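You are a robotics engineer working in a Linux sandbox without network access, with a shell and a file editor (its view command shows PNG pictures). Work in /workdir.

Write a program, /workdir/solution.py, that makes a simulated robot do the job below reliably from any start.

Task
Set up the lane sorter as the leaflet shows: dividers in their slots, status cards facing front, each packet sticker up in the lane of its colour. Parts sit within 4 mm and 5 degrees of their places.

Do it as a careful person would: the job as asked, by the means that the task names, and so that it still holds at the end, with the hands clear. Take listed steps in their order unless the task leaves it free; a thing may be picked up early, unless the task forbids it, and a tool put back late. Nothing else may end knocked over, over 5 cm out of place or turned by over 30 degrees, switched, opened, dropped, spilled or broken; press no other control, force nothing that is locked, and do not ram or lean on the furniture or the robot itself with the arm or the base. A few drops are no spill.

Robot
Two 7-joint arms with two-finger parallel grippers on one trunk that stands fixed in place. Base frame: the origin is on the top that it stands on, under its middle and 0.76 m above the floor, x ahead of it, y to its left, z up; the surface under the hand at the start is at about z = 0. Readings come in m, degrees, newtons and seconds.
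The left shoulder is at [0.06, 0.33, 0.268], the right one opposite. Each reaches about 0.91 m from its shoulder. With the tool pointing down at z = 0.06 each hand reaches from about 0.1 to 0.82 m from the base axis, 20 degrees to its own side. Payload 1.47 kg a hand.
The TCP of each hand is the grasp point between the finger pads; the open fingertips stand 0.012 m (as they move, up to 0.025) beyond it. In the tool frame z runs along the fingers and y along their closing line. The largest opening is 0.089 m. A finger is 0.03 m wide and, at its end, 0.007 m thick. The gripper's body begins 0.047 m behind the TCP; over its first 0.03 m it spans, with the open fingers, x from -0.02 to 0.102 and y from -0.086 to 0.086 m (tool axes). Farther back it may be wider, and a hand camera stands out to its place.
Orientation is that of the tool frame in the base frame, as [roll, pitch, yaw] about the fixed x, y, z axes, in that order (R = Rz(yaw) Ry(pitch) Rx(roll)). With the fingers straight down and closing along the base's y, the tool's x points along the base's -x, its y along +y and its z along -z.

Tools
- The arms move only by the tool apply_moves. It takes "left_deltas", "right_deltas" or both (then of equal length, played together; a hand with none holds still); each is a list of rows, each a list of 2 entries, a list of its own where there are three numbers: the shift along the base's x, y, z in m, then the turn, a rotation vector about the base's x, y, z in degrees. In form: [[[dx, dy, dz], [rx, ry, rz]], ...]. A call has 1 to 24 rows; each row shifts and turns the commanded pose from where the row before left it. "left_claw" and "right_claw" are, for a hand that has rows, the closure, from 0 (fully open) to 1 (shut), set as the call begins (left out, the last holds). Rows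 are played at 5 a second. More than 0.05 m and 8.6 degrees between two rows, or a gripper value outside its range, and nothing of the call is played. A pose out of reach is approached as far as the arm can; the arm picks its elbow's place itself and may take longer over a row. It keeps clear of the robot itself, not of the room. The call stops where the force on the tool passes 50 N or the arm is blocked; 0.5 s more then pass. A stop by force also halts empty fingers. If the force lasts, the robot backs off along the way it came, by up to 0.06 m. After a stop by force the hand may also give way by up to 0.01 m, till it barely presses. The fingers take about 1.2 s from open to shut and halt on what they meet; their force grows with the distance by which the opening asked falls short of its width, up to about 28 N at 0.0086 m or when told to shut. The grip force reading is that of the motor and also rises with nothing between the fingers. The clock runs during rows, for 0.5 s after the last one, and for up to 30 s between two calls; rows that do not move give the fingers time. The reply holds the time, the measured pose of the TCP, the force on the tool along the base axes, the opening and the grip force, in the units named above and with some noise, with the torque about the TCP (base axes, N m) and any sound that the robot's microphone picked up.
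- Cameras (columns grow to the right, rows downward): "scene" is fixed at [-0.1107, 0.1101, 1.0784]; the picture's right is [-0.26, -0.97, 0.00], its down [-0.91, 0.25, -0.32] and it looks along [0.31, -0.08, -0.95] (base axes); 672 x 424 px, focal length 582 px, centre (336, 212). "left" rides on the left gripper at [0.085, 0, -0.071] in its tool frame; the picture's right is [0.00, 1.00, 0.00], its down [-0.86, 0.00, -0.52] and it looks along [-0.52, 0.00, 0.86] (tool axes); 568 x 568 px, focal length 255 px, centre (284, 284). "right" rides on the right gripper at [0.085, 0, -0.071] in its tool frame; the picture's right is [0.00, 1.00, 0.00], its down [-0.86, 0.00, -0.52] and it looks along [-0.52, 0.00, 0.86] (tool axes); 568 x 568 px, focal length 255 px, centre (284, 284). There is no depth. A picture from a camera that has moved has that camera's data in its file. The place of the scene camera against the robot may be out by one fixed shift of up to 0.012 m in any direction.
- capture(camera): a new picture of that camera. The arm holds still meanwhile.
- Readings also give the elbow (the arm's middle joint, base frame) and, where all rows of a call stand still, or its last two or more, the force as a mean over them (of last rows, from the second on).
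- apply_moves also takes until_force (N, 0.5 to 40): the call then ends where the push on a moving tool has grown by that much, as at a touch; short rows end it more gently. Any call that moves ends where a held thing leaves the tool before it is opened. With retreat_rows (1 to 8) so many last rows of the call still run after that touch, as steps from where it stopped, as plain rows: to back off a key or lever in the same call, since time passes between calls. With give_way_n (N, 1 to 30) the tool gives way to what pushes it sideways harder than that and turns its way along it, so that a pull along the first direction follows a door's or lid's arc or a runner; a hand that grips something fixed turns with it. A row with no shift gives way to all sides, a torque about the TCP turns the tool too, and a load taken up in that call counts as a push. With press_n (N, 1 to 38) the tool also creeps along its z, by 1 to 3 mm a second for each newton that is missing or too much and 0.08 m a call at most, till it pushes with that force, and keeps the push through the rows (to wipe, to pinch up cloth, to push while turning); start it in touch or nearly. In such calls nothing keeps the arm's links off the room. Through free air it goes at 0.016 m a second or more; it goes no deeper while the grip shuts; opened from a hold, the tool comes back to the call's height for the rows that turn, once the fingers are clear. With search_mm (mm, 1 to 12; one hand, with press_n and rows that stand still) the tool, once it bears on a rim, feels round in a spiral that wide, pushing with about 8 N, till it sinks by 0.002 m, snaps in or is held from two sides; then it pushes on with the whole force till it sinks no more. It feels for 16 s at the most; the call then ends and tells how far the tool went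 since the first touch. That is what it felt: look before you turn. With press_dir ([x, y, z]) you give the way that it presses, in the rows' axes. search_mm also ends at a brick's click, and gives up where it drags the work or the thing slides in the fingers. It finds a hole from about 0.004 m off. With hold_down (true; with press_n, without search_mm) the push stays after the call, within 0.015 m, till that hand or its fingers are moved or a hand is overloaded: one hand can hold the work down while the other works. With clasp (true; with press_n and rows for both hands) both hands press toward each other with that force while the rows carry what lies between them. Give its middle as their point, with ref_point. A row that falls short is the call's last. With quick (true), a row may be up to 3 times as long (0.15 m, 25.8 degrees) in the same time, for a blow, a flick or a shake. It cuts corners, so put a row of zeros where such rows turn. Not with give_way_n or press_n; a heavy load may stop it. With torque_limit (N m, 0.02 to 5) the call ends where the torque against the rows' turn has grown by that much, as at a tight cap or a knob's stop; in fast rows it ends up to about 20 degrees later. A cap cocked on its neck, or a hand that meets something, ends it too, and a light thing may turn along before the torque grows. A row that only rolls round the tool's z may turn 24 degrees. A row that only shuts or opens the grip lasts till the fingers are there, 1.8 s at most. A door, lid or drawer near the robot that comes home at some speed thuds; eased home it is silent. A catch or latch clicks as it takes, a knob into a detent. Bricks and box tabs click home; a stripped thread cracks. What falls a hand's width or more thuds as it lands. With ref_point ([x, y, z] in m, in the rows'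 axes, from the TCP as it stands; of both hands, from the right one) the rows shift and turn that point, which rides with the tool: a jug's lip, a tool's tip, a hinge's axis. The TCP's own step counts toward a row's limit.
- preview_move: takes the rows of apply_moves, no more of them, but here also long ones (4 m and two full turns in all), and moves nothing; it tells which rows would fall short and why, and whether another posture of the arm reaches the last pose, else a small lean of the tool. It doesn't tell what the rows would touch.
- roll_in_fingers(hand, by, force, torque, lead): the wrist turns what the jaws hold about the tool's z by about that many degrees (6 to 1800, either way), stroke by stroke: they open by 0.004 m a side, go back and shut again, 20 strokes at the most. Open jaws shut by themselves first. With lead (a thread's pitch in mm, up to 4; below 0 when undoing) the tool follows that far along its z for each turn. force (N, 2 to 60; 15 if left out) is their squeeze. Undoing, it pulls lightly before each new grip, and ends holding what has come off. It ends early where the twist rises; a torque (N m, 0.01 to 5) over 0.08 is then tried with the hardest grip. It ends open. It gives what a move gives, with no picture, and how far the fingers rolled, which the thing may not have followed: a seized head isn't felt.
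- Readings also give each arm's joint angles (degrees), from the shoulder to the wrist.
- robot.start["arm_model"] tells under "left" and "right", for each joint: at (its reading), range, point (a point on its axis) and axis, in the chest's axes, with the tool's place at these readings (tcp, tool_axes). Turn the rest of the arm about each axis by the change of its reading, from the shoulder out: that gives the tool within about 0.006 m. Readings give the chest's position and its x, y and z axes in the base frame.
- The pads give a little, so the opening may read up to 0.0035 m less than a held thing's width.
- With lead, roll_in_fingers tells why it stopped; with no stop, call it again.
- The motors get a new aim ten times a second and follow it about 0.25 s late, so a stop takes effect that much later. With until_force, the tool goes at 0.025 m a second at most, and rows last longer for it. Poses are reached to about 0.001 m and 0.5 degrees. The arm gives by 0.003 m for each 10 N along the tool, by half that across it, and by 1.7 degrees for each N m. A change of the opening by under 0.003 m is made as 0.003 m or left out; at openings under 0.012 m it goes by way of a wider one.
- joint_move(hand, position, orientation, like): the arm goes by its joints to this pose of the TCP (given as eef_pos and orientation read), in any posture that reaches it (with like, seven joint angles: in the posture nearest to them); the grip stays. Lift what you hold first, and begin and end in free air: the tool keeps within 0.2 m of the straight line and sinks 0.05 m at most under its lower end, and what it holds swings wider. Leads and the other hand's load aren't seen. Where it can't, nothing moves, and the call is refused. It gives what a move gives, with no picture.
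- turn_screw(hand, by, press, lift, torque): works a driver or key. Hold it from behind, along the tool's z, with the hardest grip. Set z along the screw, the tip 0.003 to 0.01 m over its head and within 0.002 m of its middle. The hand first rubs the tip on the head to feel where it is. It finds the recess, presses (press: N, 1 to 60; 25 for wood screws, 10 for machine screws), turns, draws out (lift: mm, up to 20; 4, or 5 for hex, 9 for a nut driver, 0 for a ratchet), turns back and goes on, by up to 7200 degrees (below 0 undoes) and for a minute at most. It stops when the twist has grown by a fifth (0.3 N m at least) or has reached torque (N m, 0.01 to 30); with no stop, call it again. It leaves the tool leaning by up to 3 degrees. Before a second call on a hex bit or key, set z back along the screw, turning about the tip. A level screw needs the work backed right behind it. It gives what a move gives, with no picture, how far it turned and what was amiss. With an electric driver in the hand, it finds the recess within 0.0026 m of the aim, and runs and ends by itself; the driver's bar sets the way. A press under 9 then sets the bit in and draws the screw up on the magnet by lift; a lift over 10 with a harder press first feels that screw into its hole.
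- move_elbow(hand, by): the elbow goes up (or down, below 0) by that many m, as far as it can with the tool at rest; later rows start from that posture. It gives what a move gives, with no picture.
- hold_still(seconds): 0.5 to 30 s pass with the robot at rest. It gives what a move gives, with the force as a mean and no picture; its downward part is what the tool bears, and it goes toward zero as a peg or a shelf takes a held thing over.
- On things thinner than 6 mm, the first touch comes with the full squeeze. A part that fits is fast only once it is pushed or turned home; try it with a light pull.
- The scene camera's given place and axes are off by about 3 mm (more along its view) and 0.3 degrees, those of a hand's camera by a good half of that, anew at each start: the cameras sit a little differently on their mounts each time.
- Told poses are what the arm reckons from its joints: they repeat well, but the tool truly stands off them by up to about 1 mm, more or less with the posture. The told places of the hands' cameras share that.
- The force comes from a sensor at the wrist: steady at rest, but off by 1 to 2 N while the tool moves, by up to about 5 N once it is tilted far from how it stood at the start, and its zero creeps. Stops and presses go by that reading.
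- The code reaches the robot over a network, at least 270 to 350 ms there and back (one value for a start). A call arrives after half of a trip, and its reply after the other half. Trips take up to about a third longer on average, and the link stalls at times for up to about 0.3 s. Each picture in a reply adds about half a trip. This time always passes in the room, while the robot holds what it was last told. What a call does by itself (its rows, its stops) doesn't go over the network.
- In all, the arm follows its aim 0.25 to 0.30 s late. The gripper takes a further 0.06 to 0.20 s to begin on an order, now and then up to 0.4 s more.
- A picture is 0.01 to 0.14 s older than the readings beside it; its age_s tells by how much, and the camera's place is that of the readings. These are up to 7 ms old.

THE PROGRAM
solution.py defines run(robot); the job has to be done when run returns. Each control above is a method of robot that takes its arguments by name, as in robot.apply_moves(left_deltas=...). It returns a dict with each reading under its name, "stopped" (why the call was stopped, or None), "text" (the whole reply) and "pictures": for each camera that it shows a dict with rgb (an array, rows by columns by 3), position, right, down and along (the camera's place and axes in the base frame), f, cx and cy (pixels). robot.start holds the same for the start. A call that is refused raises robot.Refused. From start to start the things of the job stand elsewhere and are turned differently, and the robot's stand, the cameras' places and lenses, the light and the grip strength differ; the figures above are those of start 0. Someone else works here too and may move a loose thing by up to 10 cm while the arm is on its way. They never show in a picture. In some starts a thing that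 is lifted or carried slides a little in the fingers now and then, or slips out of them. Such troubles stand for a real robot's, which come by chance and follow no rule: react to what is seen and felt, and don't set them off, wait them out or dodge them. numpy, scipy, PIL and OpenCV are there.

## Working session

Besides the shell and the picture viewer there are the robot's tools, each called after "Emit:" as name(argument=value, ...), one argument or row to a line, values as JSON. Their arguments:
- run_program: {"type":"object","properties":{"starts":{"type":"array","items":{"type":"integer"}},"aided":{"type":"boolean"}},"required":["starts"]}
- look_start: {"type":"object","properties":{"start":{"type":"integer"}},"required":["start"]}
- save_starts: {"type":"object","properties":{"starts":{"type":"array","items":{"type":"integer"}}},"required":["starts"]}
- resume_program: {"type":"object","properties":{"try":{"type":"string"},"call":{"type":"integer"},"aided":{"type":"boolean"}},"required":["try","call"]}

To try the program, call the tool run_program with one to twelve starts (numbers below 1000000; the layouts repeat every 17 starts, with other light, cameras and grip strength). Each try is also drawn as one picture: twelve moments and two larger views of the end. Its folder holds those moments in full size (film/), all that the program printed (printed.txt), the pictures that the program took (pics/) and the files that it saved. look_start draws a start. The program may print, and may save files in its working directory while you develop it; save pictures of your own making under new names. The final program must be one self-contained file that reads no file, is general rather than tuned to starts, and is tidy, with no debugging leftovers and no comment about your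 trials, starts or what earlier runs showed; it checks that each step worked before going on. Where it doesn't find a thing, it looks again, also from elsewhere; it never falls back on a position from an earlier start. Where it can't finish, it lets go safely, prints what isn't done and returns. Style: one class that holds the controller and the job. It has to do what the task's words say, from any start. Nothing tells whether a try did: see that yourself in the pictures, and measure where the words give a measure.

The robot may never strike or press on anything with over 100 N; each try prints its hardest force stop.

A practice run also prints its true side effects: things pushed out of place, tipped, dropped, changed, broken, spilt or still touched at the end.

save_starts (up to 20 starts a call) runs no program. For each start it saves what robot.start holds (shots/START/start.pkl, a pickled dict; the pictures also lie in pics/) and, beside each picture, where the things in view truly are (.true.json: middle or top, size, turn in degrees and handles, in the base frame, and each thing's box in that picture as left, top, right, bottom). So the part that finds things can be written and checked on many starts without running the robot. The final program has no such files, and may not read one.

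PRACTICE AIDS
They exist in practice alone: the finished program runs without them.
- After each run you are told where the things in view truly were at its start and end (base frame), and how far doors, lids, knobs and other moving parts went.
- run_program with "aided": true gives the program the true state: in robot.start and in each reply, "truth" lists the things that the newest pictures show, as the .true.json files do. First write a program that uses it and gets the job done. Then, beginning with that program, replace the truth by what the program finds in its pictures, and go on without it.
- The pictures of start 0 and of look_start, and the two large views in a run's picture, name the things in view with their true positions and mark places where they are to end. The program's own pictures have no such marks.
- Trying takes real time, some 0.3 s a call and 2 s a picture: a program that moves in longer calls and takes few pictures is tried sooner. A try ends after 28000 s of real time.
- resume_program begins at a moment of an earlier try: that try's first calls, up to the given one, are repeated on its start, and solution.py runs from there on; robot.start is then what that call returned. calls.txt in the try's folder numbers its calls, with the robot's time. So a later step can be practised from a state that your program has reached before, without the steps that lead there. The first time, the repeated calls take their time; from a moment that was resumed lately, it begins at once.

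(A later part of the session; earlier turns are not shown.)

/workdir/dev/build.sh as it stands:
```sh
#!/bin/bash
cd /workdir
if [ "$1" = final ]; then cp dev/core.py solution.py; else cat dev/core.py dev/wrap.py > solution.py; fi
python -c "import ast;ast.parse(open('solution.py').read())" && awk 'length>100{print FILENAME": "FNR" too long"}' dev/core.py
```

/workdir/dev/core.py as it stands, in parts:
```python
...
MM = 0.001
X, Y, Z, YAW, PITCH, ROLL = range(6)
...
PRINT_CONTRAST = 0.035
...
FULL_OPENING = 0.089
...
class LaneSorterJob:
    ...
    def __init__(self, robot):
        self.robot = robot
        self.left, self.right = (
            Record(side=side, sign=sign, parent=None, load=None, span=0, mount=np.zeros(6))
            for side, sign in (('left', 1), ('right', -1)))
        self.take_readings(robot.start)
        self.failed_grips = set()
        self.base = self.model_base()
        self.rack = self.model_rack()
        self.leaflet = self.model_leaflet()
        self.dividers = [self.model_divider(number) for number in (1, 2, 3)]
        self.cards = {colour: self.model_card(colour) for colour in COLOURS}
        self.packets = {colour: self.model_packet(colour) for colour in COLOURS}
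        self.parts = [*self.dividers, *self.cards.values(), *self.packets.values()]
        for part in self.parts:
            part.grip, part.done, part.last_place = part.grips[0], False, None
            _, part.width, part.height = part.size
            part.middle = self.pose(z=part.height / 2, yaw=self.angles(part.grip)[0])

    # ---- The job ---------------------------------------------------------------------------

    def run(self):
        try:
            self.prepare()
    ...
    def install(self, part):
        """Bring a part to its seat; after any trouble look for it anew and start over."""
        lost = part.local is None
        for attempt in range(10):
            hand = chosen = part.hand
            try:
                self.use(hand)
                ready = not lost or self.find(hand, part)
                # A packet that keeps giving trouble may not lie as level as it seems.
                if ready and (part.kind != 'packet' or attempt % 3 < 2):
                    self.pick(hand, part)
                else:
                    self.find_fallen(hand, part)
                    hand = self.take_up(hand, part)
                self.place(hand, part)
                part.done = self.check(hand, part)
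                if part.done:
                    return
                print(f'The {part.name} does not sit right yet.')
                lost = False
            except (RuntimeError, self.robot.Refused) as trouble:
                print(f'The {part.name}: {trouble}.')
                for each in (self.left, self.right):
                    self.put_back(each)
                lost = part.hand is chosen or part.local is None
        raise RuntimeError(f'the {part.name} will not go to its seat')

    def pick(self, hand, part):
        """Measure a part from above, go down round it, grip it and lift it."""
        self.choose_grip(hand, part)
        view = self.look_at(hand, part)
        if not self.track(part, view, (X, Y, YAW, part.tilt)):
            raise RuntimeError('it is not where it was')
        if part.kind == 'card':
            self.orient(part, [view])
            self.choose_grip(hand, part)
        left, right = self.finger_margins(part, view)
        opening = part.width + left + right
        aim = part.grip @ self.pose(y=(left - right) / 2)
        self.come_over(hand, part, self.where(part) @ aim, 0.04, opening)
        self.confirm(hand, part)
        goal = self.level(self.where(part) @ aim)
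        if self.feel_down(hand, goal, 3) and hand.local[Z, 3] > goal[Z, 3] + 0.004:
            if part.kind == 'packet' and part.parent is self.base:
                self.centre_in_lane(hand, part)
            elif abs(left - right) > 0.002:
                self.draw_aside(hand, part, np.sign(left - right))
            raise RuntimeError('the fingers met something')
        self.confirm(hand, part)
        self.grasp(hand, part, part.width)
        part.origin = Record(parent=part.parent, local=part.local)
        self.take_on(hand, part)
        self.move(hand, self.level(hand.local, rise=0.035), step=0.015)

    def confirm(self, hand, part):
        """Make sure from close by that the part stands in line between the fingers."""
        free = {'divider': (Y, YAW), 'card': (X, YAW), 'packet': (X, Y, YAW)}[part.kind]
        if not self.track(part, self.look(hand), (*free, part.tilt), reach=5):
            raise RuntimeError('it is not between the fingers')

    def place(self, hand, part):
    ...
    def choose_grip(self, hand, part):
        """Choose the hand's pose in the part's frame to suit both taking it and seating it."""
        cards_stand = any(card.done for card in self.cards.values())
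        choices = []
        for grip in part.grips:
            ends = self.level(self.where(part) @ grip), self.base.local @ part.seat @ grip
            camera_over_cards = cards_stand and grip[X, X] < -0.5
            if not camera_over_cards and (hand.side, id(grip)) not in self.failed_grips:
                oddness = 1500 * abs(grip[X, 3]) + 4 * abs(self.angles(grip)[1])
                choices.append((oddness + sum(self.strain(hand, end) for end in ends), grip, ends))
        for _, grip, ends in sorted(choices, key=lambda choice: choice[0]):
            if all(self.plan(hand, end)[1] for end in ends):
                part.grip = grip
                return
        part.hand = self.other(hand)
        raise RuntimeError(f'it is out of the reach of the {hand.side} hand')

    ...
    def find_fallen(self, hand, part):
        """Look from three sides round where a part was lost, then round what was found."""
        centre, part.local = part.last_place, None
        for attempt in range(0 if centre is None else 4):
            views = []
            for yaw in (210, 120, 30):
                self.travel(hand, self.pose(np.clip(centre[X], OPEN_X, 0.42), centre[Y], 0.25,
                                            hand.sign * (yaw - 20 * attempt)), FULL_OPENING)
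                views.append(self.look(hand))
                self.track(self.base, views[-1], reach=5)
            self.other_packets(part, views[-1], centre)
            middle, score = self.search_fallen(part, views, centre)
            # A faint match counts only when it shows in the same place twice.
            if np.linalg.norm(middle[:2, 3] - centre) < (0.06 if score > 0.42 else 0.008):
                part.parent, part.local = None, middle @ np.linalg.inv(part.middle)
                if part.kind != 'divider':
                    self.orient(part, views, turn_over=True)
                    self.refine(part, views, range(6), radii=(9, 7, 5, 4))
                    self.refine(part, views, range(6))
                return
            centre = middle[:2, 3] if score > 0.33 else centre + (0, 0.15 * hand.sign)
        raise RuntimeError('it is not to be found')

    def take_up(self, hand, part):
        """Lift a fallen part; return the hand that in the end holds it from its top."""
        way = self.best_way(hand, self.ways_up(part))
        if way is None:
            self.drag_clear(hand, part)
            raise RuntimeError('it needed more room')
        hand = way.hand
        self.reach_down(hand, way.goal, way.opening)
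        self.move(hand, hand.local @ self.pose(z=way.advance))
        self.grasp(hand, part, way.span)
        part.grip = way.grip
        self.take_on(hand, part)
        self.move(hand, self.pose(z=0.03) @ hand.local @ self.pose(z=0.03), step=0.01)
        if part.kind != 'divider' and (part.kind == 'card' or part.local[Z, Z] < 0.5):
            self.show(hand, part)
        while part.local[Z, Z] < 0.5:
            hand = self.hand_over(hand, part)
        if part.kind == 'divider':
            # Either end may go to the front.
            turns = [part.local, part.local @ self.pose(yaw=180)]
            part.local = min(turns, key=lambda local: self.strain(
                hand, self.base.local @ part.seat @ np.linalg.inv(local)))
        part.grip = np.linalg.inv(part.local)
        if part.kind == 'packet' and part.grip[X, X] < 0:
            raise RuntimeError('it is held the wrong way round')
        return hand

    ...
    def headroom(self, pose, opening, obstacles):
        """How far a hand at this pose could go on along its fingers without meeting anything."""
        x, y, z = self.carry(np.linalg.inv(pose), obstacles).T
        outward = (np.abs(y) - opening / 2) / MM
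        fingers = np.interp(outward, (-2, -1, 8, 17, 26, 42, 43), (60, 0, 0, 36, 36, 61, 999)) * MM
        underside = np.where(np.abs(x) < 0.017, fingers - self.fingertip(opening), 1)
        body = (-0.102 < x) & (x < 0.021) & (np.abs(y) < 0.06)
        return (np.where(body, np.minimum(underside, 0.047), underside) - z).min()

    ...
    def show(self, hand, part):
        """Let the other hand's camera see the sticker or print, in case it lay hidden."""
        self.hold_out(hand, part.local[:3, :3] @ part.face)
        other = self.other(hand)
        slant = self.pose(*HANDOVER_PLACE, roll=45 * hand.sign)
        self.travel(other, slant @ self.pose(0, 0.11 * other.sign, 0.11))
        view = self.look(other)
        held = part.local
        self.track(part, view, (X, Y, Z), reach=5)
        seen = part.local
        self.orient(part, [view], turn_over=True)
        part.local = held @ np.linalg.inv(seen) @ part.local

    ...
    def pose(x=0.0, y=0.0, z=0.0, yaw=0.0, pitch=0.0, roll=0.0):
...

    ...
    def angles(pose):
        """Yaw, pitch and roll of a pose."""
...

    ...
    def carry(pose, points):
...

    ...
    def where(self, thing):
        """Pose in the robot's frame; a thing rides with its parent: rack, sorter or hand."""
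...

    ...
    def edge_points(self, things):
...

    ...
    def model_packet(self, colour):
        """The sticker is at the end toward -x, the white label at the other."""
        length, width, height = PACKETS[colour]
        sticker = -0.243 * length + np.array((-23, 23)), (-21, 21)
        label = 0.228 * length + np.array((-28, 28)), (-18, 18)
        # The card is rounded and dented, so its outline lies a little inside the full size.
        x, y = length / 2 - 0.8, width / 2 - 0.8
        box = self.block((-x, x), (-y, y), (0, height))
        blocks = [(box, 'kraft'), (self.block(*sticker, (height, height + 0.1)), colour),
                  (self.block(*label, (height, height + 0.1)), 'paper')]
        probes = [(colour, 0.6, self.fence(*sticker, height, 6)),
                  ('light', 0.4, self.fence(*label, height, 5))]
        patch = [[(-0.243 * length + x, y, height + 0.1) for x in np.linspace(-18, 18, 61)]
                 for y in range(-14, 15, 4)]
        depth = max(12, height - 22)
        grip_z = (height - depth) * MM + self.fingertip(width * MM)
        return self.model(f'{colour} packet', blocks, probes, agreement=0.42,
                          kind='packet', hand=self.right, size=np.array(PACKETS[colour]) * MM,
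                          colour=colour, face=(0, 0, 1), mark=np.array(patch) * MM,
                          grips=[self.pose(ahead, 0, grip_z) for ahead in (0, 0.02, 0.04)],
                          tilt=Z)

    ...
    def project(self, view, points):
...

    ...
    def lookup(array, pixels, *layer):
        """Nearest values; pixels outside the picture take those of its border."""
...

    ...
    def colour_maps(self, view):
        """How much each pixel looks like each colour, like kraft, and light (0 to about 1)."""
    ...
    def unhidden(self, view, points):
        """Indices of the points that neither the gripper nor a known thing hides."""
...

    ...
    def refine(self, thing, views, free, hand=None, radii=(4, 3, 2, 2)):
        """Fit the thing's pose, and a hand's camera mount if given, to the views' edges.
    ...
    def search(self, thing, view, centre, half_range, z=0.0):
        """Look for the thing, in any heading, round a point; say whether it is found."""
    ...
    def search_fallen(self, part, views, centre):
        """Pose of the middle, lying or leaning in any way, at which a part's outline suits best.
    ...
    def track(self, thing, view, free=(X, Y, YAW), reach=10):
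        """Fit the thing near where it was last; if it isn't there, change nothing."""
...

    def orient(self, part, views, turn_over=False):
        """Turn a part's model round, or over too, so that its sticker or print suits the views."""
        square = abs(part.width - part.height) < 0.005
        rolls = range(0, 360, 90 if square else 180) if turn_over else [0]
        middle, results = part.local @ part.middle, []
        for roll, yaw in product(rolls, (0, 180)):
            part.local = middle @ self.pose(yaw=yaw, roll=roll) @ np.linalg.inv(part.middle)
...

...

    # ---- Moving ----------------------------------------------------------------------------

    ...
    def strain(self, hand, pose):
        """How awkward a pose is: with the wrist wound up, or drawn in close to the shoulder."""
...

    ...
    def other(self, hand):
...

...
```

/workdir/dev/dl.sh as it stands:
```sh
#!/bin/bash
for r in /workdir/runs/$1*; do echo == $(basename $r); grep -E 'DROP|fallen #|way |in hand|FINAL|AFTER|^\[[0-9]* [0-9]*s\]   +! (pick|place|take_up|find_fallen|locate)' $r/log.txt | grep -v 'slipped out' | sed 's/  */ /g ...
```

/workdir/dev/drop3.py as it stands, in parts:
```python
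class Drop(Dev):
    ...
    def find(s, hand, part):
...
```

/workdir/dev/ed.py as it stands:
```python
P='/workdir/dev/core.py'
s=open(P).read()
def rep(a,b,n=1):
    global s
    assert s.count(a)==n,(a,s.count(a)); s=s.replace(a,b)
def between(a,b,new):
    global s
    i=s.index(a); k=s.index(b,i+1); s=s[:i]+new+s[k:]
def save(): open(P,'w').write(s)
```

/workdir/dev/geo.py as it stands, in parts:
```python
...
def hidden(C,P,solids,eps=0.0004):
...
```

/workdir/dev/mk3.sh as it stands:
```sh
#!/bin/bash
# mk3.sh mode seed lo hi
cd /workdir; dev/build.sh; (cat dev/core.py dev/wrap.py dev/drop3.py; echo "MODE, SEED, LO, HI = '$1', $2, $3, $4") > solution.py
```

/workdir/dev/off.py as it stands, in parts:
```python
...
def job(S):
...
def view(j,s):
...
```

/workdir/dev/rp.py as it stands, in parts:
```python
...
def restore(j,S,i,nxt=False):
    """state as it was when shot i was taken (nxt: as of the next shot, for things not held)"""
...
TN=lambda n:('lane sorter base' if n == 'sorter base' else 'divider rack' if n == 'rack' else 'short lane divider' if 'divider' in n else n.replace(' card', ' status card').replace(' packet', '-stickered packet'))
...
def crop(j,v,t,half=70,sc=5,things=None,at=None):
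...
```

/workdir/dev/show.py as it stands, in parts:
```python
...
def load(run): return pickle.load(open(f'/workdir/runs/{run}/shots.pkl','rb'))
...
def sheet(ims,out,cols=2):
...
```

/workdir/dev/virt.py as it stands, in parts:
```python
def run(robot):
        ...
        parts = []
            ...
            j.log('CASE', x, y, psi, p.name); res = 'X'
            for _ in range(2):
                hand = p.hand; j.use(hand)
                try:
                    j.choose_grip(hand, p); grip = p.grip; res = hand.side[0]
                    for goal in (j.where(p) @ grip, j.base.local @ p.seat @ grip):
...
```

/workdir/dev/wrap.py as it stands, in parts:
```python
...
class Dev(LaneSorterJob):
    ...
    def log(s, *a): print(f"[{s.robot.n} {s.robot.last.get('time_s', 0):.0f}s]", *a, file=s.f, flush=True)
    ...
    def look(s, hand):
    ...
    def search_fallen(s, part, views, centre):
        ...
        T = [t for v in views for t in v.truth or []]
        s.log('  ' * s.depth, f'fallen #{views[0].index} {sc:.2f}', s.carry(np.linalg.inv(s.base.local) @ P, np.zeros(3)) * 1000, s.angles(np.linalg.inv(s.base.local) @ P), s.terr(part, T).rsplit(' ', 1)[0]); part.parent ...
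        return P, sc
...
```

View /workdir/view/a.png

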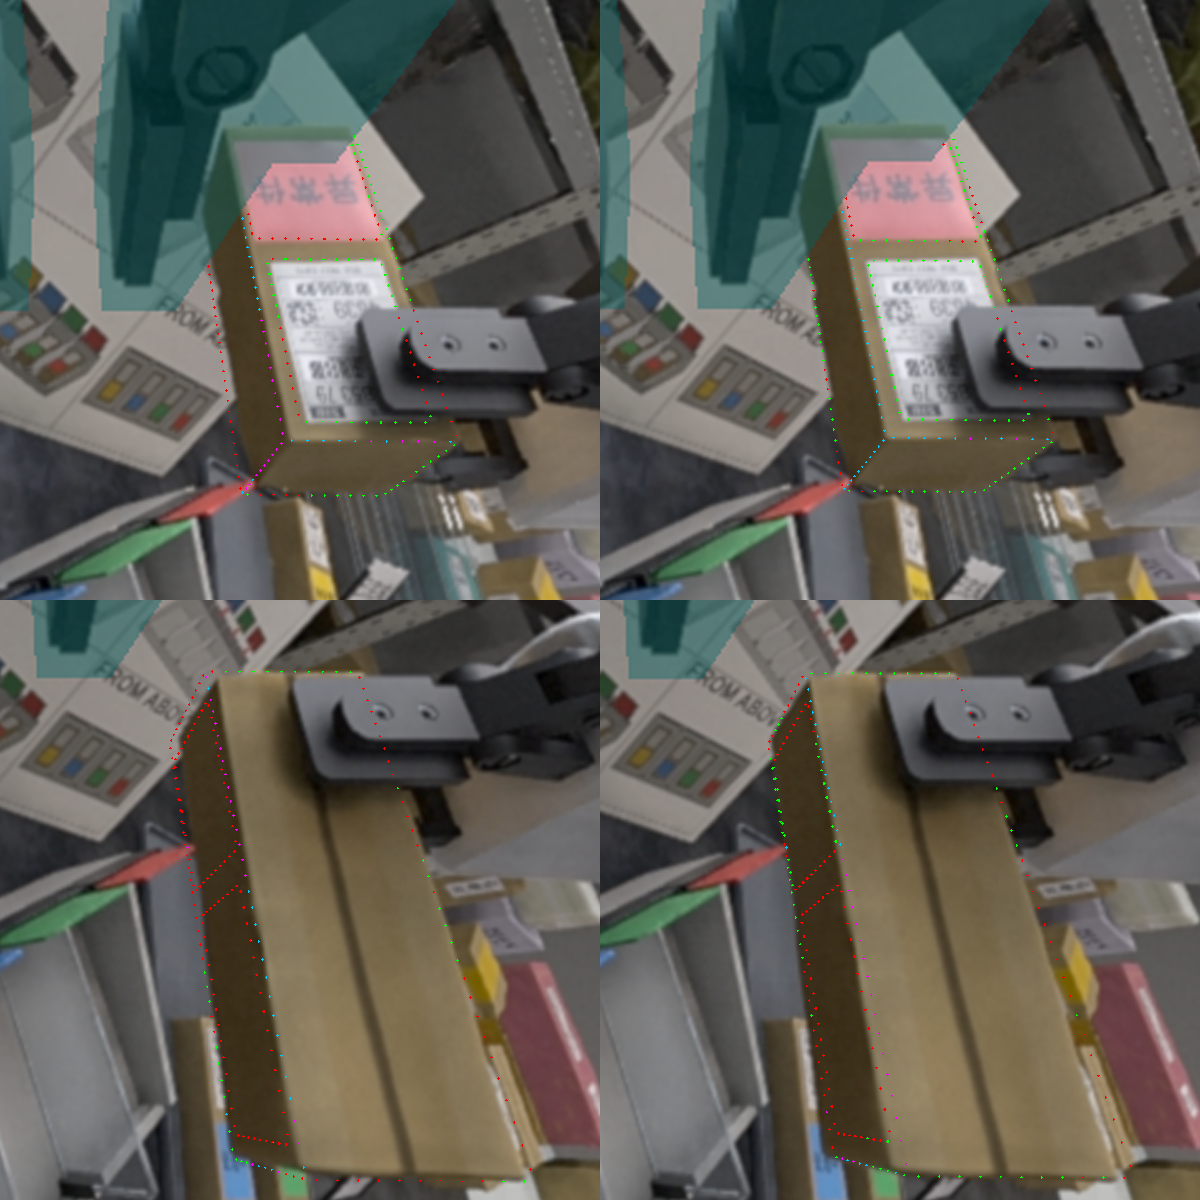

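```bash
cd /workdir/dev; python - <<'EOF'
import ed; from ed import *
between("    def orient(self, part, views","    # ---- Moving",'''    def orient(self, part, views, turns):
        """Give a part's model that one of these turns with which its sticker or print shows.

        Where it shows with none, return those with which it would be out of sight.
        """
        measure = self.sticker_contrast if part.kind == 'packet' else self.print_contrast
        before, scores = part.local, []
        for turn in turns:
            part.local = before @ turn
            contrasts = [contrast for view in views for contrast in measure(part, view)]
            scores.append(np.mean(contrasts) if len(contrasts) >= 3 else 1)
        best = turns[np.argmax(scores)]
        part.local = before @ best
        return [np.linalg.inv(best) @ turn for turn, score in zip(turns, scores)
                if score == max(scores) == 1]

    def rows_in_sight(self, part, view, rows):
        """The pixels of what is in sight of each of these rows of points on a part."""
        return [self.project(view, row[self.unhidden(view, row)])
                for row in self.carry(self.where(part), rows)]

    def sticker_contrast(self, packet, view):
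        """Row by row, how clearly the sticker and the label show; over 1, they are there."""
        maps = self.colour_maps(view)
        for sticker, label in zip(*(self.rows_in_sight(packet, view, packet.mark * (end, 1, 1))
                                    for end in (1, -1))):
            if min(len(sticker), len(label)) > 20:
                tints = [self.lookup(maps[packet.colour], row).mean() for row in (sticker, label)]
                covered = 1 - self.lookup(maps['kraft'], label).mean()
                yield min((tints[0] - tints[1]) / 0.1, covered / 0.6)

    def print_contrast(self, card, view):
        """Row by row, how clearly the print shows; over 1, it is there."""
        for row in self.rows_in_sight(card, view, card.mark):
            if len(row) > 30:
                brightness = self.lookup(view.image, row).max(1)
                # Strokes are narrow and get filled in; broad shadows are left as they are.
                filled = grey_closing(brightness, 15) + 1e-3
                yield np.mean(1 - brightness / filled) / PRINT_CONTRAST

''')
rep("""            part.middle = self.pose(z=part.height / 2, yaw=self.angles(part.grip)[0])
""","""            part.middle = self.pose(z=part.height / 2, yaw=self.angles(part.grip)[0])
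            # The turns that leave its outline as it is; the first two keep it upright.
            rolls = range(0, 360, 90 if abs(part.width - part.height) < 0.005 else 180)
            part.turns = [part.middle @ self.pose(yaw=yaw, roll=roll) @ np.linalg.inv(part.middle)
                          for roll, yaw in product(rolls, (0, 180))]
""")
rep("self.orient(part, [view])","self.orient(part, [view], part.turns[:2])",2)
rep("""                part.parent, part.local = None, middle @ np.linalg.inv(part.middle)
                if part.kind != 'divider':
                    self.orient(part, views, turn_over=True)
                    self.refine(part, views, range(6), radii=(9, 7, 5, 4))
                    self.refine(part, views, range(6))
                return
""","""                part.parent, part.local = None, middle @ np.linalg.inv(part.middle)
                part.doubts = []
                for radii in () if part.kind == 'divider' else ((9, 7, 5, 4), (4, 3, 2, 2)):
                    part.doubts = self.orient(part, views, part.turns)
                    self.refine(part, views, range(6), radii=radii)
                return
""")
rep("""        if part.kind != 'divider' and (part.kind == 'card' or part.local[Z, Z] < 0.5):
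            self.show(hand, part)
""","""        for _ in range(2):
            if part.doubts:
                self.show(hand, part)
""")
rep("""        if part.kind == 'packet' and part.grip[X, X] < 0:
""","""        if part.kind == 'packet' and part.grip[X, X] < 0:
            part.origin = Record(parent=self.base, local=part.seat @ part.turns[1])
""")
rep("""            turns = [part.local, part.local @ self.pose(yaw=180)]
            part.local = min(turns, key=lambda local: self.strain(
""","""            part.local = min(part.local @ part.turns[:2], key=lambda local: self.strain(
""")
rep("        self.orient(part, [view], turn_over=True)\n","        part.doubts = self.orient(part, [view], part.doubts)\n")
rep("""see the sticker or print, in case it lay hidden.""","""see where the sticker or print is thought to be.""")
rep("""slant @ self.pose(0, 0.11 * other.sign, 0.11))""","""slant @ self.pose(0, 0.11 * other.sign, 0.11), FULL_OPENING)""")
rep("""        cards_stand = any(card.done for card in self.cards.values())
""","""        cards = self.edge_points([self.rack, *(card for card in self.cards.values() if card.done)])
""") if 0 else 0
rep("""        cards_stand = any(card.done for card in self.cards.values())
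""","""        cards = [self.edge_points([card]) for card in self.cards.values() if card.done]
""")
rep("""            camera_over_cards = cards_stand and grip[X, X] < -0.5
            if not camera_over_cards and (hand.side, id(grip)) not in self.failed_grips:
""","""            clear = all(self.headroom(end, 0, card) > 0 for end, card in product(ends, cards))
            if clear and (hand.side, id(grip)) not in self.failed_grips:
""")
rep("body = (-0.102 < x)","body = (-0.11 < x)")
rep("for ahead in (0, 0.02, 0.04)]","for ahead in (0, 0.02, 0.042)]")
save()
EOF
cat > t3.py <<'EOF'
from rp import *
import sys,core
S=load(sys.argv[1]); ims=[]
for spec in sys.argv[2:]:
    col,i=spec.split(':'); i=int(i); ids=(i,i+1,i+2)
    j=job(S); vs=[restore(j,S,k)[0] for k in ids]; by=restore(j,S,ids[-1])[1]; p=by[col.replace('_',' ')]; p.local=None
    t=[t for k in ids for t in S[k][4] if t['name']==TN(p.name)][0]; t0=time.time()
    P,sc=j.search_fallen(p,vs,np.array(t['centre'][:2])); p.parent,p.local=None,P@np.linalg.inv(p.middle)
    print(col,f'{sc:.2f}',((P[:3,3]-t['centre'])*1000).round(1),j.angles(p.local).round(),t['yaw']+90,t['tilt'],end='  ')
    for radii in ((9,7,5,4),(4,3,2,2)):
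        d=j.orient(p,vs,p.turns)
        a=j.refine(p,vs,range(6),radii=radii); P=p.local@p.middle
    print('   ',len(d),f'{a:.2f}',((P[:3,3]-t['centre'])*1000).round(1),j.angles(p.local).round())
    ims+=[crop(j,v,p,80,3) for v in vs]
sheet(ims,'/workdir/view/a.png',3)
EOF
for h in "- MM" "+ 0" "+ MM"; do sed -i "s/half = part.size \/ 2 [-+] [M0]*$/half = part.size \/ 2 $h/" core.py; grep -n 'half = part.size' core.py; python t3.py 032_start62 red_packet:19 red_packet:22 red_packet:28 yellow_packet:45 green_packet:59 green_packet:62; done
```

```text
1184:        half = part.size / 2 - MM
red_packet 0.48 [ -89.3 -145.4  -11.3] [-4.  0.  0.] -4.0 67      4 0.12 [ -91.2 -152.4  -23.2] [-1. -5. 92.]
red_packet 0.47 [0.  2.2 1.9] [-179.   -6.   24.] -4.0 67      0 0.80 [-0.1  1.5 -2.4] [ 1.  3. 67.]
red_packet 0.44 [-0.5  2.2  7.1] [27. -7. -0.] -66.0 90      4 0.77 [-1.4  2.1 -3.7] [-153.   -1.   85.]
yellow_packet 0.38 [ 2.5  1.5 12.7] [ 28.  -0. -12.] 28.0 0      0 0.86 [-1.1  1.2  0.1] [28.  1. -0.]
green_packet 0.40 [ 1.2  2.6 15.3] [ 26.  22. -14.] 210.0 173      2 0.46 [ 0.2 -0.5  0.2] [ 30.  10. 170.]
green_packet 0.43 [0.2 2.1 3.7] [30.  4.  0.] 210.0 173      2 0.79 [-0.6  1.4 -1.5] [ 30.   7. 179.]
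1184:        half = part.size / 2 + 0
red_packet 0.48 [-0.1  1.8 -0.6] [-178.    0.   24.] -4.0 67      0 0.80 [ 0.4  1.  -0.8] [ 2.  2. 66.]
red_packet 0.52 [ 0.   2.2 -1.7] [  2.   0. -21.] -4.0 67      0 0.84 [-0.1  1.5 -2. ] [ 2.  3. 68.]
red_packet 0.43 [-0.5  2.2  1.4] [ 27.   0. -90.] -66.0 90      4 0.77 [-1.5  2.2 -3.7] [-153.   -1.   85.]
yellow_packet 0.41 [-0.4  2.7  6.5] [28. -7. -0.] 28.0 0      0 0.87 [-1.1  1.2  0.1] [28.  1. -0.]
green_packet 0.45 [-1.2  2.5  1.1] [30.  4.  0.] 210.0 173      2 0.97 [-1.   2.  -1.7] [  30.    7. -178.]
green_packet 0.47 [-0.4  2.6  1.8] [30.  4.  0.] 210.0 173      2 0.79 [-0.6  1.4 -1.5] [ 30.   7. 179.]
1184:        half = part.size / 2 + MM
red_packet 0.44 [-0.5  1.8 -1.4] [ 3.  0. 66.] -4.0 67      0 0.80 [ 0.4  1.  -0.8] [ 2.  2. 66.]
red_packet 0.47 [-0.6  1.7 -2.5] [-179.    0.   18.] -4.0 67      0 0.82 [-0.1  1.5 -2.1] [ 2.  3. 68.]
red_packet 0.39 [-2.   1.7  4.5] [27.  5. 90.] -66.0 90      4 0.74 [-1.5  2.2 -3.7] [-153.   -1.   85.]
yellow_packet 0.36 [-0.5  2.   2.5] [29. -8.  0.] 28.0 0      0 0.88 [-1.1  1.2  0.1] [28.  1. -0.]
green_packet 0.44 [-1.5  3.3 -2.4] [30.  9.  6.] 210.0 173      2 0.97 [-1.   2.  -1.7] [  30.    7. -178.]
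green_packet 0.47 [ 1.1 -1.2 -1.2] [ 30.   4. -11.] 210.0 173      2 0.83 [-0.7  1.6 -1.6] [ 30.   7. 180.]
```

```bash
cd /workdir/dev; python - <<'EOF'
import ed; from ed import *
rep("        half = part.size / 2 + MM\n","        half = part.size / 2 - (MM if part.kind == 'divider' else 0)\n")
rep("""                part.doubts = []
                for radii in () if part.kind == 'divider' else ((9, 7, 5, 4), (4, 3, 2, 2)):
                    part.doubts = self.orient(part, views, part.turns)
                    self.refine(part, views, range(6), radii=radii)
                return
""","""                if part.kind == 'divider' or self.measure_fallen(part, views):
                    return
                part.local = None
""")
rep("""    def take_up(self, hand, part):""",'''    def measure_fallen(self, part, views):
        """Tell which way up a card or packet lies, and fit it; say whether it is there."""
        for radii in ((9, 7, 5, 4), (4, 3, 2, 2)):
            part.doubts = self.orient(part, views, part.turns)
            share = self.refine(part, views, range(6), radii=radii)
        return share > 0.3

    def take_up(self, hand, part):''')
rep("part.grip, part.done, part.last_place = part.grips[0], False, None","part.grip, part.done, part.last_place, part.doubts = part.grips[0], False, None, []")
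save()
EOF
./mk3.sh drop 1 0.3 1.0
```

```text
(no output)
```

Emit:
resume_program(
  try="027_start62",
  call=294,
  aided=true,
)

```text
start 62: the program ran to its end; ended at 1580 s after 694 calls; force stops 0; side effects: sorter packet exception was dropped, not set down; sorter packet done was dropped, not set down; sorter packet pending was dropped, not set down; picture: runs/033_start62/film.png
truly, at the start (base frame, m): lane sorter base middle [0.232, -0.04, 0.053], turned -63.0 degrees; short lane divider middle [0.29, 0.405, 0.042], turned -90.0 degrees; short lane divider middle [0.29, 0.36, 0.042], turned -90.0 degrees; short lane divider middle [0.29, 0.315, 0.042], turned -90.0 degrees; yellow status card middle [0.265, 0.242, 0.039], turned -90.0 degrees; blue status card middle [0.365, 0.242, 0.039], turned -90.0 degrees; green status card middle [0.215, 0.242, 0.039], turned -90.0 degrees; red status card middle [0.315, 0.242, 0.039], turned -90.0 degrees; yellow-stickered packet middle [0.39, -0.432, 0.024], turned -94.0 degrees; blue-stickered packet middle [0.241, -0.335, 0.02], turned -94.0 degrees; green-stickered packet middle [0.235, -0.42, 0.022], turned -94.0 degrees; red-stickered packet middle [0.397, -0.346, 0.027], turned -94.0 degrees; lane sorter leaflet middle [0.531, -0.023, 0.133], turned -88.0 degrees; divider rack middle [0.29, 0.31, 0.014], turned -90.0 degrees; status card middle [0.602, 0.378, 0.033], turned -91.0 degrees; left end divider middle [0.445, 0.494, 0.045], turned -91.0 degrees
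truly, at the end (base frame, m): lane sorter base middle [0.232, -0.04, 0.053], turned -63.0 degrees; short lane divider middle [0.189, 0.045, 0.047], turned -63.0 degrees; short lane divider middle [0.375, -0.027, 0.002], turned 37.0 degrees; short lane divider middle [0.274, -0.124, 0.047], turned -63.0 degrees; yellow status card middle [0.242, 0.125, 0.105], turned -63.0 degrees; blue status card middle [0.285, 0.04, 0.105], turned -63.0 degrees; green status card middle [0.328, -0.043, 0.105], turned -63.0 degrees; red status card middle [0.372, -0.128, 0.105], turned -63.0 degrees; yellow-stickered packet middle [0.167, 0.088, 0.034], turned -63.0 degrees; blue-stickered packet middle [0.209, 0.003, 0.03], turned -63.0 degrees; green-stickered packet middle [0.251, -0.082, 0.032], turned -63.0 degrees; red-stickered packet middle [0.294, -0.166, 0.037], turned -63.0 degrees; tall carton middle [0.317, 0.746, 0.143], turned -97.0 degrees; status card middle [0.388, -0.585, 0.033], turned -90.0 degrees; status card middle [0.188, -0.585, 0.033], turned -90.0 degrees; left end divider middle [0.445, 0.494, 0.045], turned -91.0 degrees
Lanes from left to right: yellow, blue, green, red
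The red packet: it slipped out of the fingers.
The red packet: it needed more room.
The red packet: it needed more room.
The yellow packet: it slipped out of the fingers.
The yellow packet: the fingers met something.
The yellow packet: the grip missed.
The green packet: it slipped out of the fingers.
The blue packet: it slipped out of the fingers.
The blue packet: it is held the wrong way round.
The blue packet: it needed more room.
```

```bash
cd /workdir/dev; ./dl.sh 033; cat > t5.py <<'EOF'
from rp import *
import sys
S=load(sys.argv[1]); last=None
for i,s in enumerate(S):
    D=[(t['centre'],t['tilt']) for t in s[4] if t['name']=='short lane divider' and (t['tilt']>1 or abs(t['centre'][2]-0.047)>0.0015)]
    if D and D!=last: print(i,D); last=D
EOF
python t5.py 033_start62
```

```text
== 033_start62
[70] DROP red packet 0.66
[72] DROP lies [ -7. -234. 32.] -31 tilt 82
[108] fallen #19 0.42 [ -6.4 -234.5 33. ] [-2.9 4. 78.8] err [ 0.5 1.1 -0.2]
[120] fallen #22 0.45 [ -7.6 -233. 31.9] [-2.8 0. 82. ] err [-0.2 0.2 -1.7]
[120] way 0 None
[122] way 47 ('right', 'open', 0, array([ 331., -250., 81.]), array([180., 0., 0.]))
[129] AFTER DRAG err [11.6 -2.4 26.6] 11.7
[129] ! take_up it needed more room
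[130] DROP lies [ 10. -236. 31.] -14 tilt 75
[166] fallen #31 0.59 [ 10. -234.7 31.7] [-8.1 0. 73.8] err [-0. 1. -0.6]
[166] way 0 None
[168] way 45 ('right', 'open', 0, array([ 347., -243., 79.]), array([180., 0., 0.]))
[175] AFTER DRAG err [11.8 -0.2 25. ] -174.5
[175] ! take_up it needed more room
[176] DROP lies [ 18. -246. 24.] 166 tilt 90
[212] fallen #40 0.60 [ 17.9 -245.2 25.5] [166. 0. -90.] err [ 0.3 -1.5 -0.6]
[214] way 16 ('right', 'open', 60, array([ 372., -246., 47.]), array([-166., -1., 0.]))
[270] DROP yellow packet 0.96
[272] DROP lies [ 6. 124. 34.] -1 tilt 0
[298] AFTER DRAG err [-0.7 2.8 0.5] 0.0
[298] ! pick the fingers met something
[299] DROP lies [ 1. 140. 34.] 0 tilt 0
[316] fallen #52 0.42 [ 1.9 142.7 40.4] [ 0.1 -6.8 0. ] err [2.1 2.9 6.2]
[318] way 8 ('right', 'open', 58, array([166., 88., 56.]), array([27., 1., -0.]))
[327] ! take_up the grip missed
[328] DROP lies [ 1. 143. 34.] 1 tilt 0
[389] DROP green packet 0.88
[391] DROP lies [ -3. -30. 32.] 180 tilt 180
[428] fallen #70 0.41 [ -3.9 -27.7 34.6] [-0.7 0. 0. ] err [-0.4 2.7 2.6]
[440] fallen #73 0.43 [ -3.7 -27.9 31. ] [0.2 0. 0. ] err [-0.3 2.7 -1. ]
[442] way 3 ('right', 'open', 68, array([206., -83., 53.]), array([27., 1., 2.]))
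[518] DROP blue packet 0.32
[520] DROP lies [-145. -245. 26.] 114 tilt 174
[556] fallen #88 0.67 [-144.7 -242.3 26.5] [113.7 -6.5 0. ] err [ 2.4 -1.2 0.3]
[568] fallen #91 0.66 [-145.3 -243. 28. ] [113.1 -7.9 3.8] err [ 2. -1.1 1.9]
[570] way 24 ('right', 'open', 64, array([ 246., -347., 47.]), array([141., -6., 1.]))
[611] ! take_up it is held the wrong way round
[618] DROP lies [-3. 47. 30.] 180 tilt 0
[636] fallen #96 0.51 [-2.2 49.6 30.5] [-1. 0. 0.] err [-0.3 2.1 0.6]
[636] way 0 None
[638] way 36 ('right', 'open', 0, array([204., 5., 69.]), array([-60., 0., 0.]))
[648] AFTER DRAG err [ 3.6 -0.6 -0.4] -0.1
[648] ! take_up it needed more room
[649] DROP lies [-14. 46. 30.] 180 tilt 0
[694] FINAL rp:[ 1. -2.1 0.6] 0.0 yp:[-1.2 -1.1 0.6] 0.0 gp:[ 1.1 -1.5 0.1] 0.0 bp:[-0. -1.3 0.1] 0.0
76 [([0.297, -0.011, 0.244], 45)]
77 [([0.375, -0.027, 0.002], 90)]
```

```bash
cd /workdir/dev; grep -E '^\[(31[6-9]|32[0-9]) ' ../runs/033_start62/log.txt | cut -c1-230
```

```text
[316 937s]      fit #54 sorter base 0.99 d [ 0.5 -0.1  0.  -0.1  0.   0. ] err [-0.1  2.  -0.5] 0.0
[316 937s]      fit #54 blue packet 0.93 d [-0.9  0.8  0.  -0.3  0.   0. ] err [-0.3  2.  -0.5] -0.4
[316 937s]      fit #54 green packet 0.95 d [-0.4  1.3  0.  -0.3  0.   0. ] err [ 0.1  2.9 -0.5] -0.6
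[316 937s]      fallen #52 0.42 [  1.9 142.7  40.4] [ 0.1 -6.8  0. ] err [2.1 2.9 6.2]
[316 937s]   > take_up right yellow packet
[318 937s]      way 8 ('right', 'open', 58, array([166.,  88.,  56.]), array([27.,  1., -0.]))
[320 946s]      go r [260.  89. 220.  27.   1.  -0.] off [-0.5 -0.4  0. ] gap 88.7 F [-0.2  0.4  0. ] q [  55    0    9  118    0   62 -143] ez 0.56 [  8 -28]  
[321 948s]      go r [167.  89. 220.  27.   1.  -0.] off [-0.4 -0.3 -0.2] gap 88.7 F [ 0.   0.2 -0.4] q [  60   -6   15  125    2   62 -133] ez 0.56 [  5 -30]  
[322 950s]      go r [167.  89. 206.  27.   1.  -0.] off [0.5 0.4 0.1] gap 58.0 F [-0.2  0.3 -0.3] q [  60   -5   15  126    2   59 -133] ez 0.56 [  5 -30]  
[324 957s]      go r [166.  88.  56.  27.   1.  -0.] off [-0.7  1.2 18.1] gap 58.0 F [-0.3  0.1  0.1] q [  65    8   10  136   -2   37 -130] ez 0.55 [  9 -24] stopped in row 5 (right hand): the force on the tool changed by as muc 
[325 958s]      go r [165.  89.  75.  27.   1.  -0.] off [0.2 0.4 0.4] gap 58.0 F [-0.3  0.3  0.1] q [  65    8   10  136   -2   37 -130] ez 0.55 [  9 -24]  
[326 960s]      go r [166.  90.  75.  27.   1.  -0.] off [-0.1  0.8  1.9] gap 46.0 F [-0.5 -0.3  4.2] q [  65    8   10  135   -2   37 -130] ez 0.55 [  8 -24]  
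[327 962s]      go r [166.  90.  77.  27.   0.  -0.] off [-0.1  0.   0.1] gap 58.0 F [-0.1  0.4 -0.1] q [  65    8   10  136   -2   37 -130] ez 0.55 [  8 -24]  
[327 962s]     ! take_up the grip missed
[327 962s]   > put_back left
[327 962s]   > put_back right
[328 962s] DROP lies [  1. 143.  34.] 1 tilt 0
[328 962s]   > seek right yellow packet
```

```bash
cd /workdir/dev; python - <<'EOF'
import ed; from ed import *
between("                ready = not lost or","                    self.find_fallen(hand, part)","""                upright = not lost or self.find(hand, part)
                if not (upright and self.pick(hand, part)):
                    if upright and attempt < 2:
                        raise RuntimeError('it is not where it was')
""")
rep('''        """Measure a part from above, go down round it, grip it and lift it."""''','''        """Measure an upright part, grip it and lift it; say False if it isn't there as thought."""''')
rep("""(X, Y, YAW, part.tilt)):
            raise RuntimeError('it is not where it was')
""","""(X, Y, YAW, part.tilt)):
            return False
""")
rep("""        self.confirm(hand, part)
""","""        if not self.confirm(hand, part):
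            return False
""",2)
rep("""rise=0.035), step=0.015)
""","""rise=0.035), step=0.015)
        return True
""")
rep('''        """Make sure from close by that the part stands in line between the fingers."""''','''        """Whether, seen from close by, the part stands in line between the fingers."""''')
rep("""        if not self.track(part, self.look(hand), (*free, part.tilt), reach=5):
            raise RuntimeError('it is not between the fingers')
""","""        return self.track(part, self.look(hand), (*free, part.tilt), reach=5)
""")
rep("np.interp(outward, (-2, -1, 8, 17, 26, 42, 43), (60, 0, 0, 36, 36, 61, 999))","np.interp(outward, (8, 17, 26, 42, 43), (0, 36, 36, 61, 999))")
save()
EOF
./mk3.sh drop 2 0.2 1.0
```

```text
(no output)
```

Emit:
resume_program(
  try="027_start63",
  call=284,
  aided=true,
)

```text
start 63: the program ran to its end; ended at 1543 s after 783 calls; force stops 2, the hardest at 59 N; side effects: sorter packet exception was dropped, not set down; sorter packet progress was dropped, not set down; sorter packet pending was dropped, not set down; sorter packet done was dropped, not set down; picture: runs/034_start63/film.png
truly, at the start (base frame, m): lane sorter base middle [0.276, -0.091, 0.053], turned -98.0 degrees; short lane divider middle [0.34, 0.355, 0.042], turned -90.0 degrees; short lane divider middle [0.34, 0.31, 0.042], turned -90.0 degrees; short lane divider middle [0.34, 0.265, 0.042], turned -90.0 degrees; yellow status card middle [0.315, 0.192, 0.039], turned -90.0 degrees; blue status card middle [0.415, 0.192, 0.039], turned -90.0 degrees; green status card middle [0.265, 0.192, 0.039], turned -90.0 degrees; red status card middle [0.365, 0.192, 0.039], turned -90.0 degrees; yellow-stickered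 packet middle [0.41, -0.483, 0.024], turned -97.0 degrees; blue-stickered packet middle [0.266, -0.378, 0.02], turned -97.0 degrees; green-stickered packet middle [0.255, -0.463, 0.022], turned -97.0 degrees; red-stickered packet middle [0.421, -0.398, 0.027], turned -97.0 degrees; lane sorter leaflet middle [0.58, -0.069, 0.133], turned -92.0 degrees; divider rack middle [0.34, 0.26, 0.014], turned -90.0 degrees; packet tray middle [0.338, -0.43, 0.007], turned -97.0 degrees; status card middle [0.652, 0.328, 0.033], turned -91.0 degrees
truly, at the end (base frame, m): lane sorter base middle [0.276, -0.091, 0.053], turned -98.0 degrees; short lane divider middle [0.288, 0.003, 0.047], turned -98.0 degrees; short lane divider middle [0.276, -0.091, 0.047], turned -98.0 degrees; short lane divider middle [0.262, -0.185, 0.047], turned -98.0 degrees; yellow status card middle [0.38, 0.038, 0.105], turned -98.0 degrees; blue status card middle [0.367, -0.056, 0.105], turned -98.0 degrees; green status card middle [0.353, -0.15, 0.105], turned -98.0 degrees; red status card middle [0.339, -0.244, 0.105], turned -98.0 degrees; yellow-stickered packet middle [0.294, 0.049, 0.034], turned -98.0 degrees; blue-stickered packet middle [0.278, -0.137, 0.065], turned -99.0 degrees; green-stickered packet middle [0.268, -0.134, 0.032], turned -103.0 degrees; red-stickered packet middle [0.254, -0.233, 0.037], turned 82.0 degrees; lane sorter leaflet middle [0.585, -0.068, 0.133], turned -91.0 degrees; status card middle [0.238, -0.635, 0.033], turned -90.0 degrees; packet tray middle [0.337, -0.431, 0.007], turned -97.0 degrees; in-progress sign stand middle [0.299, -0.635, 0.026], turned -90.0 degrees
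Lanes from left to right: yellow, blue, green, red
The red packet: it slipped out of the fingers.
The red packet: the other hand met something.
The red packet: it is held the wrong way round.
The red packet: the arm cannot reach down.
The red packet: the arm cannot reach down.
The red packet: the arm cannot reach down.
The red packet: the arm cannot reach down.
The red packet: the arm cannot reach down.
The red packet: the arm cannot reach down.
The red packet: the arm cannot reach down.
Stopped the red packet will not go to its seat
The yellow packet: it is not where it was.
The yellow packet: it slipped out of the fingers.
The green packet: it slipped out of the fingers.
The green packet: it is held the wrong way round.
The blue packet: it slipped out of the fingers.
The blue packet: the hand did not get where it should.
The blue packet: the hand did not get where it should.
The blue packet: the fingers met something.
The blue packet: the hand did not get where it should.
The blue packet: it is out of the reach of the right hand.
The blue packet: the hand did not get where it should.
The blue packet: the hand did not get where it should.
The blue packet: the hand did not get where it should.
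The blue packet: it is out of the reach of the left hand.
Stopped the blue packet will not go to its seat
```

```bash
cd /workdir/dev; ./dl.sh 034 | awk '!s[substr($0,index($0,"]"))]++' | head -60; grep -B4 -m1 'other hand met' ../runs/034_start63/log.txt | cut -c1-220;  grep -B6 -m1 'cannot reach down' ../runs/034_start63/log.txt | cut -c1-250
```

```text
== 034_start63
[63] DROP red packet 0.41
[65] DROP lies [ 113. -225. 41.] 4 tilt 55
[101] fallen #18 0.46 [ 111.2 -225. 42.1] [14.9 8.7 55. ] err [-2.1 0.9 0.2]
[103] way 6 ('right', 'open', 60, array([ 394., -311., 53.]), array([-172., -9., 35.]))
[118] ! take_up the other hand met something
[127] DROP lies [ 196. -259. 28.] 179 tilt 90
[164] fallen #27 0.62 [ 195.5 -258.9 27.5] [-178.6 0. -90. ] err [0.8 0.5 0.2]
[166] way 24 ('right', 'open', 60, array([ 391., -370., 52.]), array([-7., 1., -1.]))
[197] ! take_up it is held the wrong way round
[208] DROP lies [ 0. -143. 37.] 180 tilt 0
[225] ! pick the arm cannot reach down
[384] DROP yellow packet 0.27
[386] DROP lies [ 205. -208. 26.] 267 tilt 90
[422] fallen #64 0.60 [ 203.2 -207. 27.6] [-176.9 0. 90. ] err [1.6 1.6 0.8]
[434] fallen #67 0.52 [ 203.8 -208.6 27.7] [ 3.7 0. 86.3] err [-1.6 1.7 1.1]
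[436] way 3 ('right', 'open', 54, array([ 447., -325., 53.]), array([-4., 1., -1.]))
[499] DROP green packet 0.35
[501] DROP lies [ 30. -217. 40.] 181 tilt 93
[537] fallen #81 0.37 [ 29.1 -219.6 41.3] [-0.3 0. 79. ] err [-2.2 0.7 3.6]
[539] way 3 ('right', 'open', 49, array([ 237., -303., 70.]), array([ -8., 1., -10.]))
[581] DROP lies [ -1. -48. 32.] 180 tilt 0
[638] DROP blue packet 0.73
[640] DROP lies [ 8. -40. 65.] -1 tilt 0
[653] ! pick the hand did not get where it should
[654] DROP lies [ 12. -49. 64.] 6 tilt 0
[672] DROP lies [ 13. -49. 64.] 6 tilt 0
[700] AFTER DRAG err [ -8. -2.1 -34.9] -2.0
[700] ! pick the fingers met something
[701] DROP lies [ 8. -45. 65.] 2 tilt 0
[716] DROP lies [ 9. -44. 65.] 1 tilt 0
[729] ! pick it is out of the reach of the right hand
[741] DROP lies [ 8. -45. 64.] 1 tilt 0
[756] DROP lies [ 9. -46. 64.] 1 tilt 0
[774] DROP lies [ 10. -46. 64.] 0 tilt 0
[782] ! pick it is out of the reach of the left hand
[783] FINAL rp:[1. 1.2 0.6] -180.0 yp:[0.7 1.4 0.5] 0.0 gp:[ 0.9 -3.8 0. ] 5.0 bp:[ -9.4 92.8 -34.9] 1.0
[114 547s]        go r [340.   0. 270.   0.   0.  45.] off [ 0.6 -0.2  0.5] gap 45.2 F [-0.3  0.1 -1. ] q [ 100  -49  -59  150  -16   27 -128] ez 0.48 [ 14 -52]  
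[116 550s]        go l [391. 120. 354. 180.  -0.  45.] off [-0.6 -0.5  1. ] gap 72.8 F [-0.8 -0.3  0.4] q [ 72 -47 -46 138   8  54  27] ez 0.49 [ 3 52]  
[117 556s]        go l [391.  34. 270. 180.  -0.  45.] off [ 0.6  9.8 10.7] gap 72.8 F [-1.1  0.   0.5] q [ 85 -38 -53 144  14  36  22] ez 0.52 [ 8 48] stopped in row 24 (left hand): the force on the tool changed by as m
[118 557s]        go l [391. 120. 354. 180.  -0.  45.] off [-1.  -0.2 -0.5] gap 72.8 F [-1.  -0.4 -0.2] q [ 71 -47 -46 138   8  54  26] ez 0.49 [ 3 52]  
[118 557s]       ! hand_over the other hand met something
[219 736s]      fit #32 blue packet 0.98 d [-0.1  0.3  0.  -0.2  0.   0. ] err [-0.9 -0.5 -0.5] 0.0
[219 736s]      fit #32 green packet 0.96 d [ 0.   0.4  0.  -0.5  0.   0. ] err [-0.5 -0.3 -0.5] -0.7
[221 739s]      go r [ 210. -227.  220. -188.    0.    0.] off [0.2 0.3 0.9] gap 56.1 F [-0.1  0.2 -0.7] q [  6 -69  20 162  19  86  20] ez 0.42 [-19 -33]  
[222 741s]      go r [ 210. -227.   98. -188.    0.    0.] off [ 0.  -0.4 -0.1] gap 56.1 F [ 0.1  0.1 -0.4] q [ 18 -62  24 181  24  61  26] ez 0.45 [-16 -38]  
[224 742s]      fit #33 red packet 0.89 d [ 0.1  0.1  0.4 -0.   0.   0. ] err [ 2.1  0.3 -0.3] 0.2
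[225 744s]      go r [ 210. -227.   59. -188.    0.    0.] off [-0.1 -0.3 37.3] gap 56.1 F [-0.1  0.3 -0.6] q [ 19 -61  24 181  24  60  26] ez 0.45 [-16 -38]  
[225 744s]     ! pick the arm cannot reach down
```

```bash
cd /workdir/dev; grep -E '^\[(64[0-9]|65[0-3]|6[78][0-9]|69[0-5]) ' ../runs/034_start63/log.txt | grep -E 'blue|stopped' | cut -c1-150; grep -h -E 'fit #.* packet' ../runs/027*/log.txt | grep -E '^\[[0-9]+ [0-9]+s\]      fit' | awk '{print $7}' | sort | uniq -c | head -30 | tr '\n' ' '
```

```text
[640 1378s]   > seek right blue packet
[644 1381s]     > search blue packet 
[644 1381s]        fit #94 blue packet 0.46 d [-2.3 -0.2  0.   4.1  0.   0. ] err [  6.8  -8.8 -45.4] 3.1
[644 1381s]        fit #94 blue packet 0.34 d [ -5.2  -9.3   0.  -19.    0.    0. ] err [-38.1 121.5 -45.4] -84.0
[644 1381s]        fit #94 blue packet 0.31 d [-4.3 -6.1  0.   7.7  0.   0. ] err [ 21.4  12.1 -45.5] 88.7
[644 1381s]        fit #94 blue packet 0.49 d [ 3.6 -3.4  0.  -5.4  0.   0. ] err [-71.9 124.2 -45.4] -84.4
[644 1381s]        fit #94 blue packet 0.23 d [ 7.  -2.7  0.  13.6  0.   0. ] err [ -86.9 -129.2  -45.4] -177.4
[644 1381s]   > pick right blue packet
[650 1386s]      fit #95 blue packet 0.53 d [ 17.6  -2.2 -24.9   4.4   0.    0. ] err [ 23.4 -12.8 -59.9] 7.5
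[672 1409s]   > seek right blue packet
[680 1418s]     > search blue packet 
[680 1418s]        fit #98 blue packet 0.66 d [-4.3 -3.4  0.  -0.9  0.   0. ] err [  2.   -7.4 -45.5] 0.1
[680 1418s]        fit #98 blue packet 0.09 d [-2.   3.1  0.  -4.1  0.   0. ] err [ 26.8  32.3 -45.4] 90.9
[680 1418s]        fit #98 blue packet 0.26 d [-11.2  -2.7   0.  -10.4   0.    0. ] err [ 44.5   3.8 -45.5] -169.4
[680 1418s]        fit #98 blue packet 0.25 d [-10.1  -6.    0.   -3.7   0.    0. ] err [-31.2 132.4 -45.5] -72.7
[680 1418s]        fit #98 blue packet 0.31 d [ 3.1 -3.4  0.  -6.   0.   0. ] err [-96.8 115.  -45.4] -91.0
[680 1418s]   > pick right blue packet
[686 1424s]      fit #99 blue packet 0.48 d [-0.8  3.5  0.4 -0.   0.   0. ] err [  1.2  -4.  -34.6] 0.0
[691 1429s]      fit #100 blue packet 0.48 d [-4.9 -5.1 -0.4  0.   0.   0. ] err [ -4.7  -9.1 -33.9] 0.1
[692 1431s]      go r [ 317. -156.   56.   -3.    0.    0.] off [ 6.1  5.8 43.2] gap 53.0 F [-0.4  0.1  2.4] q [  41  -17   -7  158   -2   38 -142] ez
      1 0.32       1 0.35       1 0.45       1 0.48       1 0.52       1 0.60       2 0.63       2 0.64       2 0.68       2 0.71       2 0.75       3 0.76       1 0.77       1 0.78       2 0.79       1 0.80       2 0.86       5 0.87       4 0.88       5 0.89      14 0.90      15 0.91      10 0.92       5 0.93       4 0.94      12 0.95      10 0.96       7 0.97      13 0.98      18 0.99 
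```

```bash
cd /workdir/dev; cat > t6.py <<'EOF'
import re,glob,numpy as np
A={0:[],1:[],2:[]}
for f in sorted(glob.glob('/workdir/runs/0[12][3-9]*/log.txt')+glob.glob('/workdir/runs/03*/log.txt')):
    k=None
    for l in open(f):
        m=re.search(r'> pick \w+ (\w+ packet)',l)
        if m: name=m.group(1); k=0; continue
        if re.search(r'> (place|put_back|find_fallen)',l): k=None
        if k is not None and k<3:
            m=re.search(r'\]      fit #\d+ '+name+r' ([\d.]+) .*err \[(.*)\] (\S+)',l)
            if m:
                e=np.abs(np.array(m.group(2).split(),float)).max(); A[k].append((float(m.group(1)),e,f.split('/')[3])); k+=1
for k in A:
    a=sorted(A[k]); print(k,len(a),[(x,round(e.item())) for x,e,_ in a[:22]])
EOF
python t6.py
```

```text
0 194 [(0.17, 291), (0.48, 35), (0.53, 60), (0.58, 40), (0.59, 39), (0.61, 34), (0.62, 51), (0.71, 4), (0.74, 4), (0.74, 56), (0.78, 5), (0.79, 5), (0.88, 1), (0.88, 1), (0.88, 1), (0.88, 2), (0.89, 0), (0.89, 1), (0.89, 1), (0.89, 1), (0.89, 2), (0.89, 2)]
1 187 [(0.0, 85), (0.03, 24), (0.03, 89), (0.04, 41), (0.07, 21), (0.24, 4), (0.24, 4), (0.24, 4), (0.24, 4), (0.48, 34), (0.71, 1), (0.74, 1), (0.74, 1), (0.75, 1), (0.76, 1), (0.77, 1), (0.78, 1), (0.78, 1), (0.8, 0), (0.8, 1), (0.8, 1), (0.81, 0)]
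2 151 [(0.32, 2), (0.35, 1), (0.45, 2), (0.48, 1), (0.51, 1), (0.52, 1), (0.56, 1), (0.58, 1), (0.59, 1), (0.59, 1), (0.59, 1), (0.59, 1), (0.6, 1), (0.6, 1), (0.61, 1), (0.61, 1), (0.62, 1), (0.62, 1), (0.63, 0), (0.63, 1), (0.63, 1), (0.64, 0)]
```

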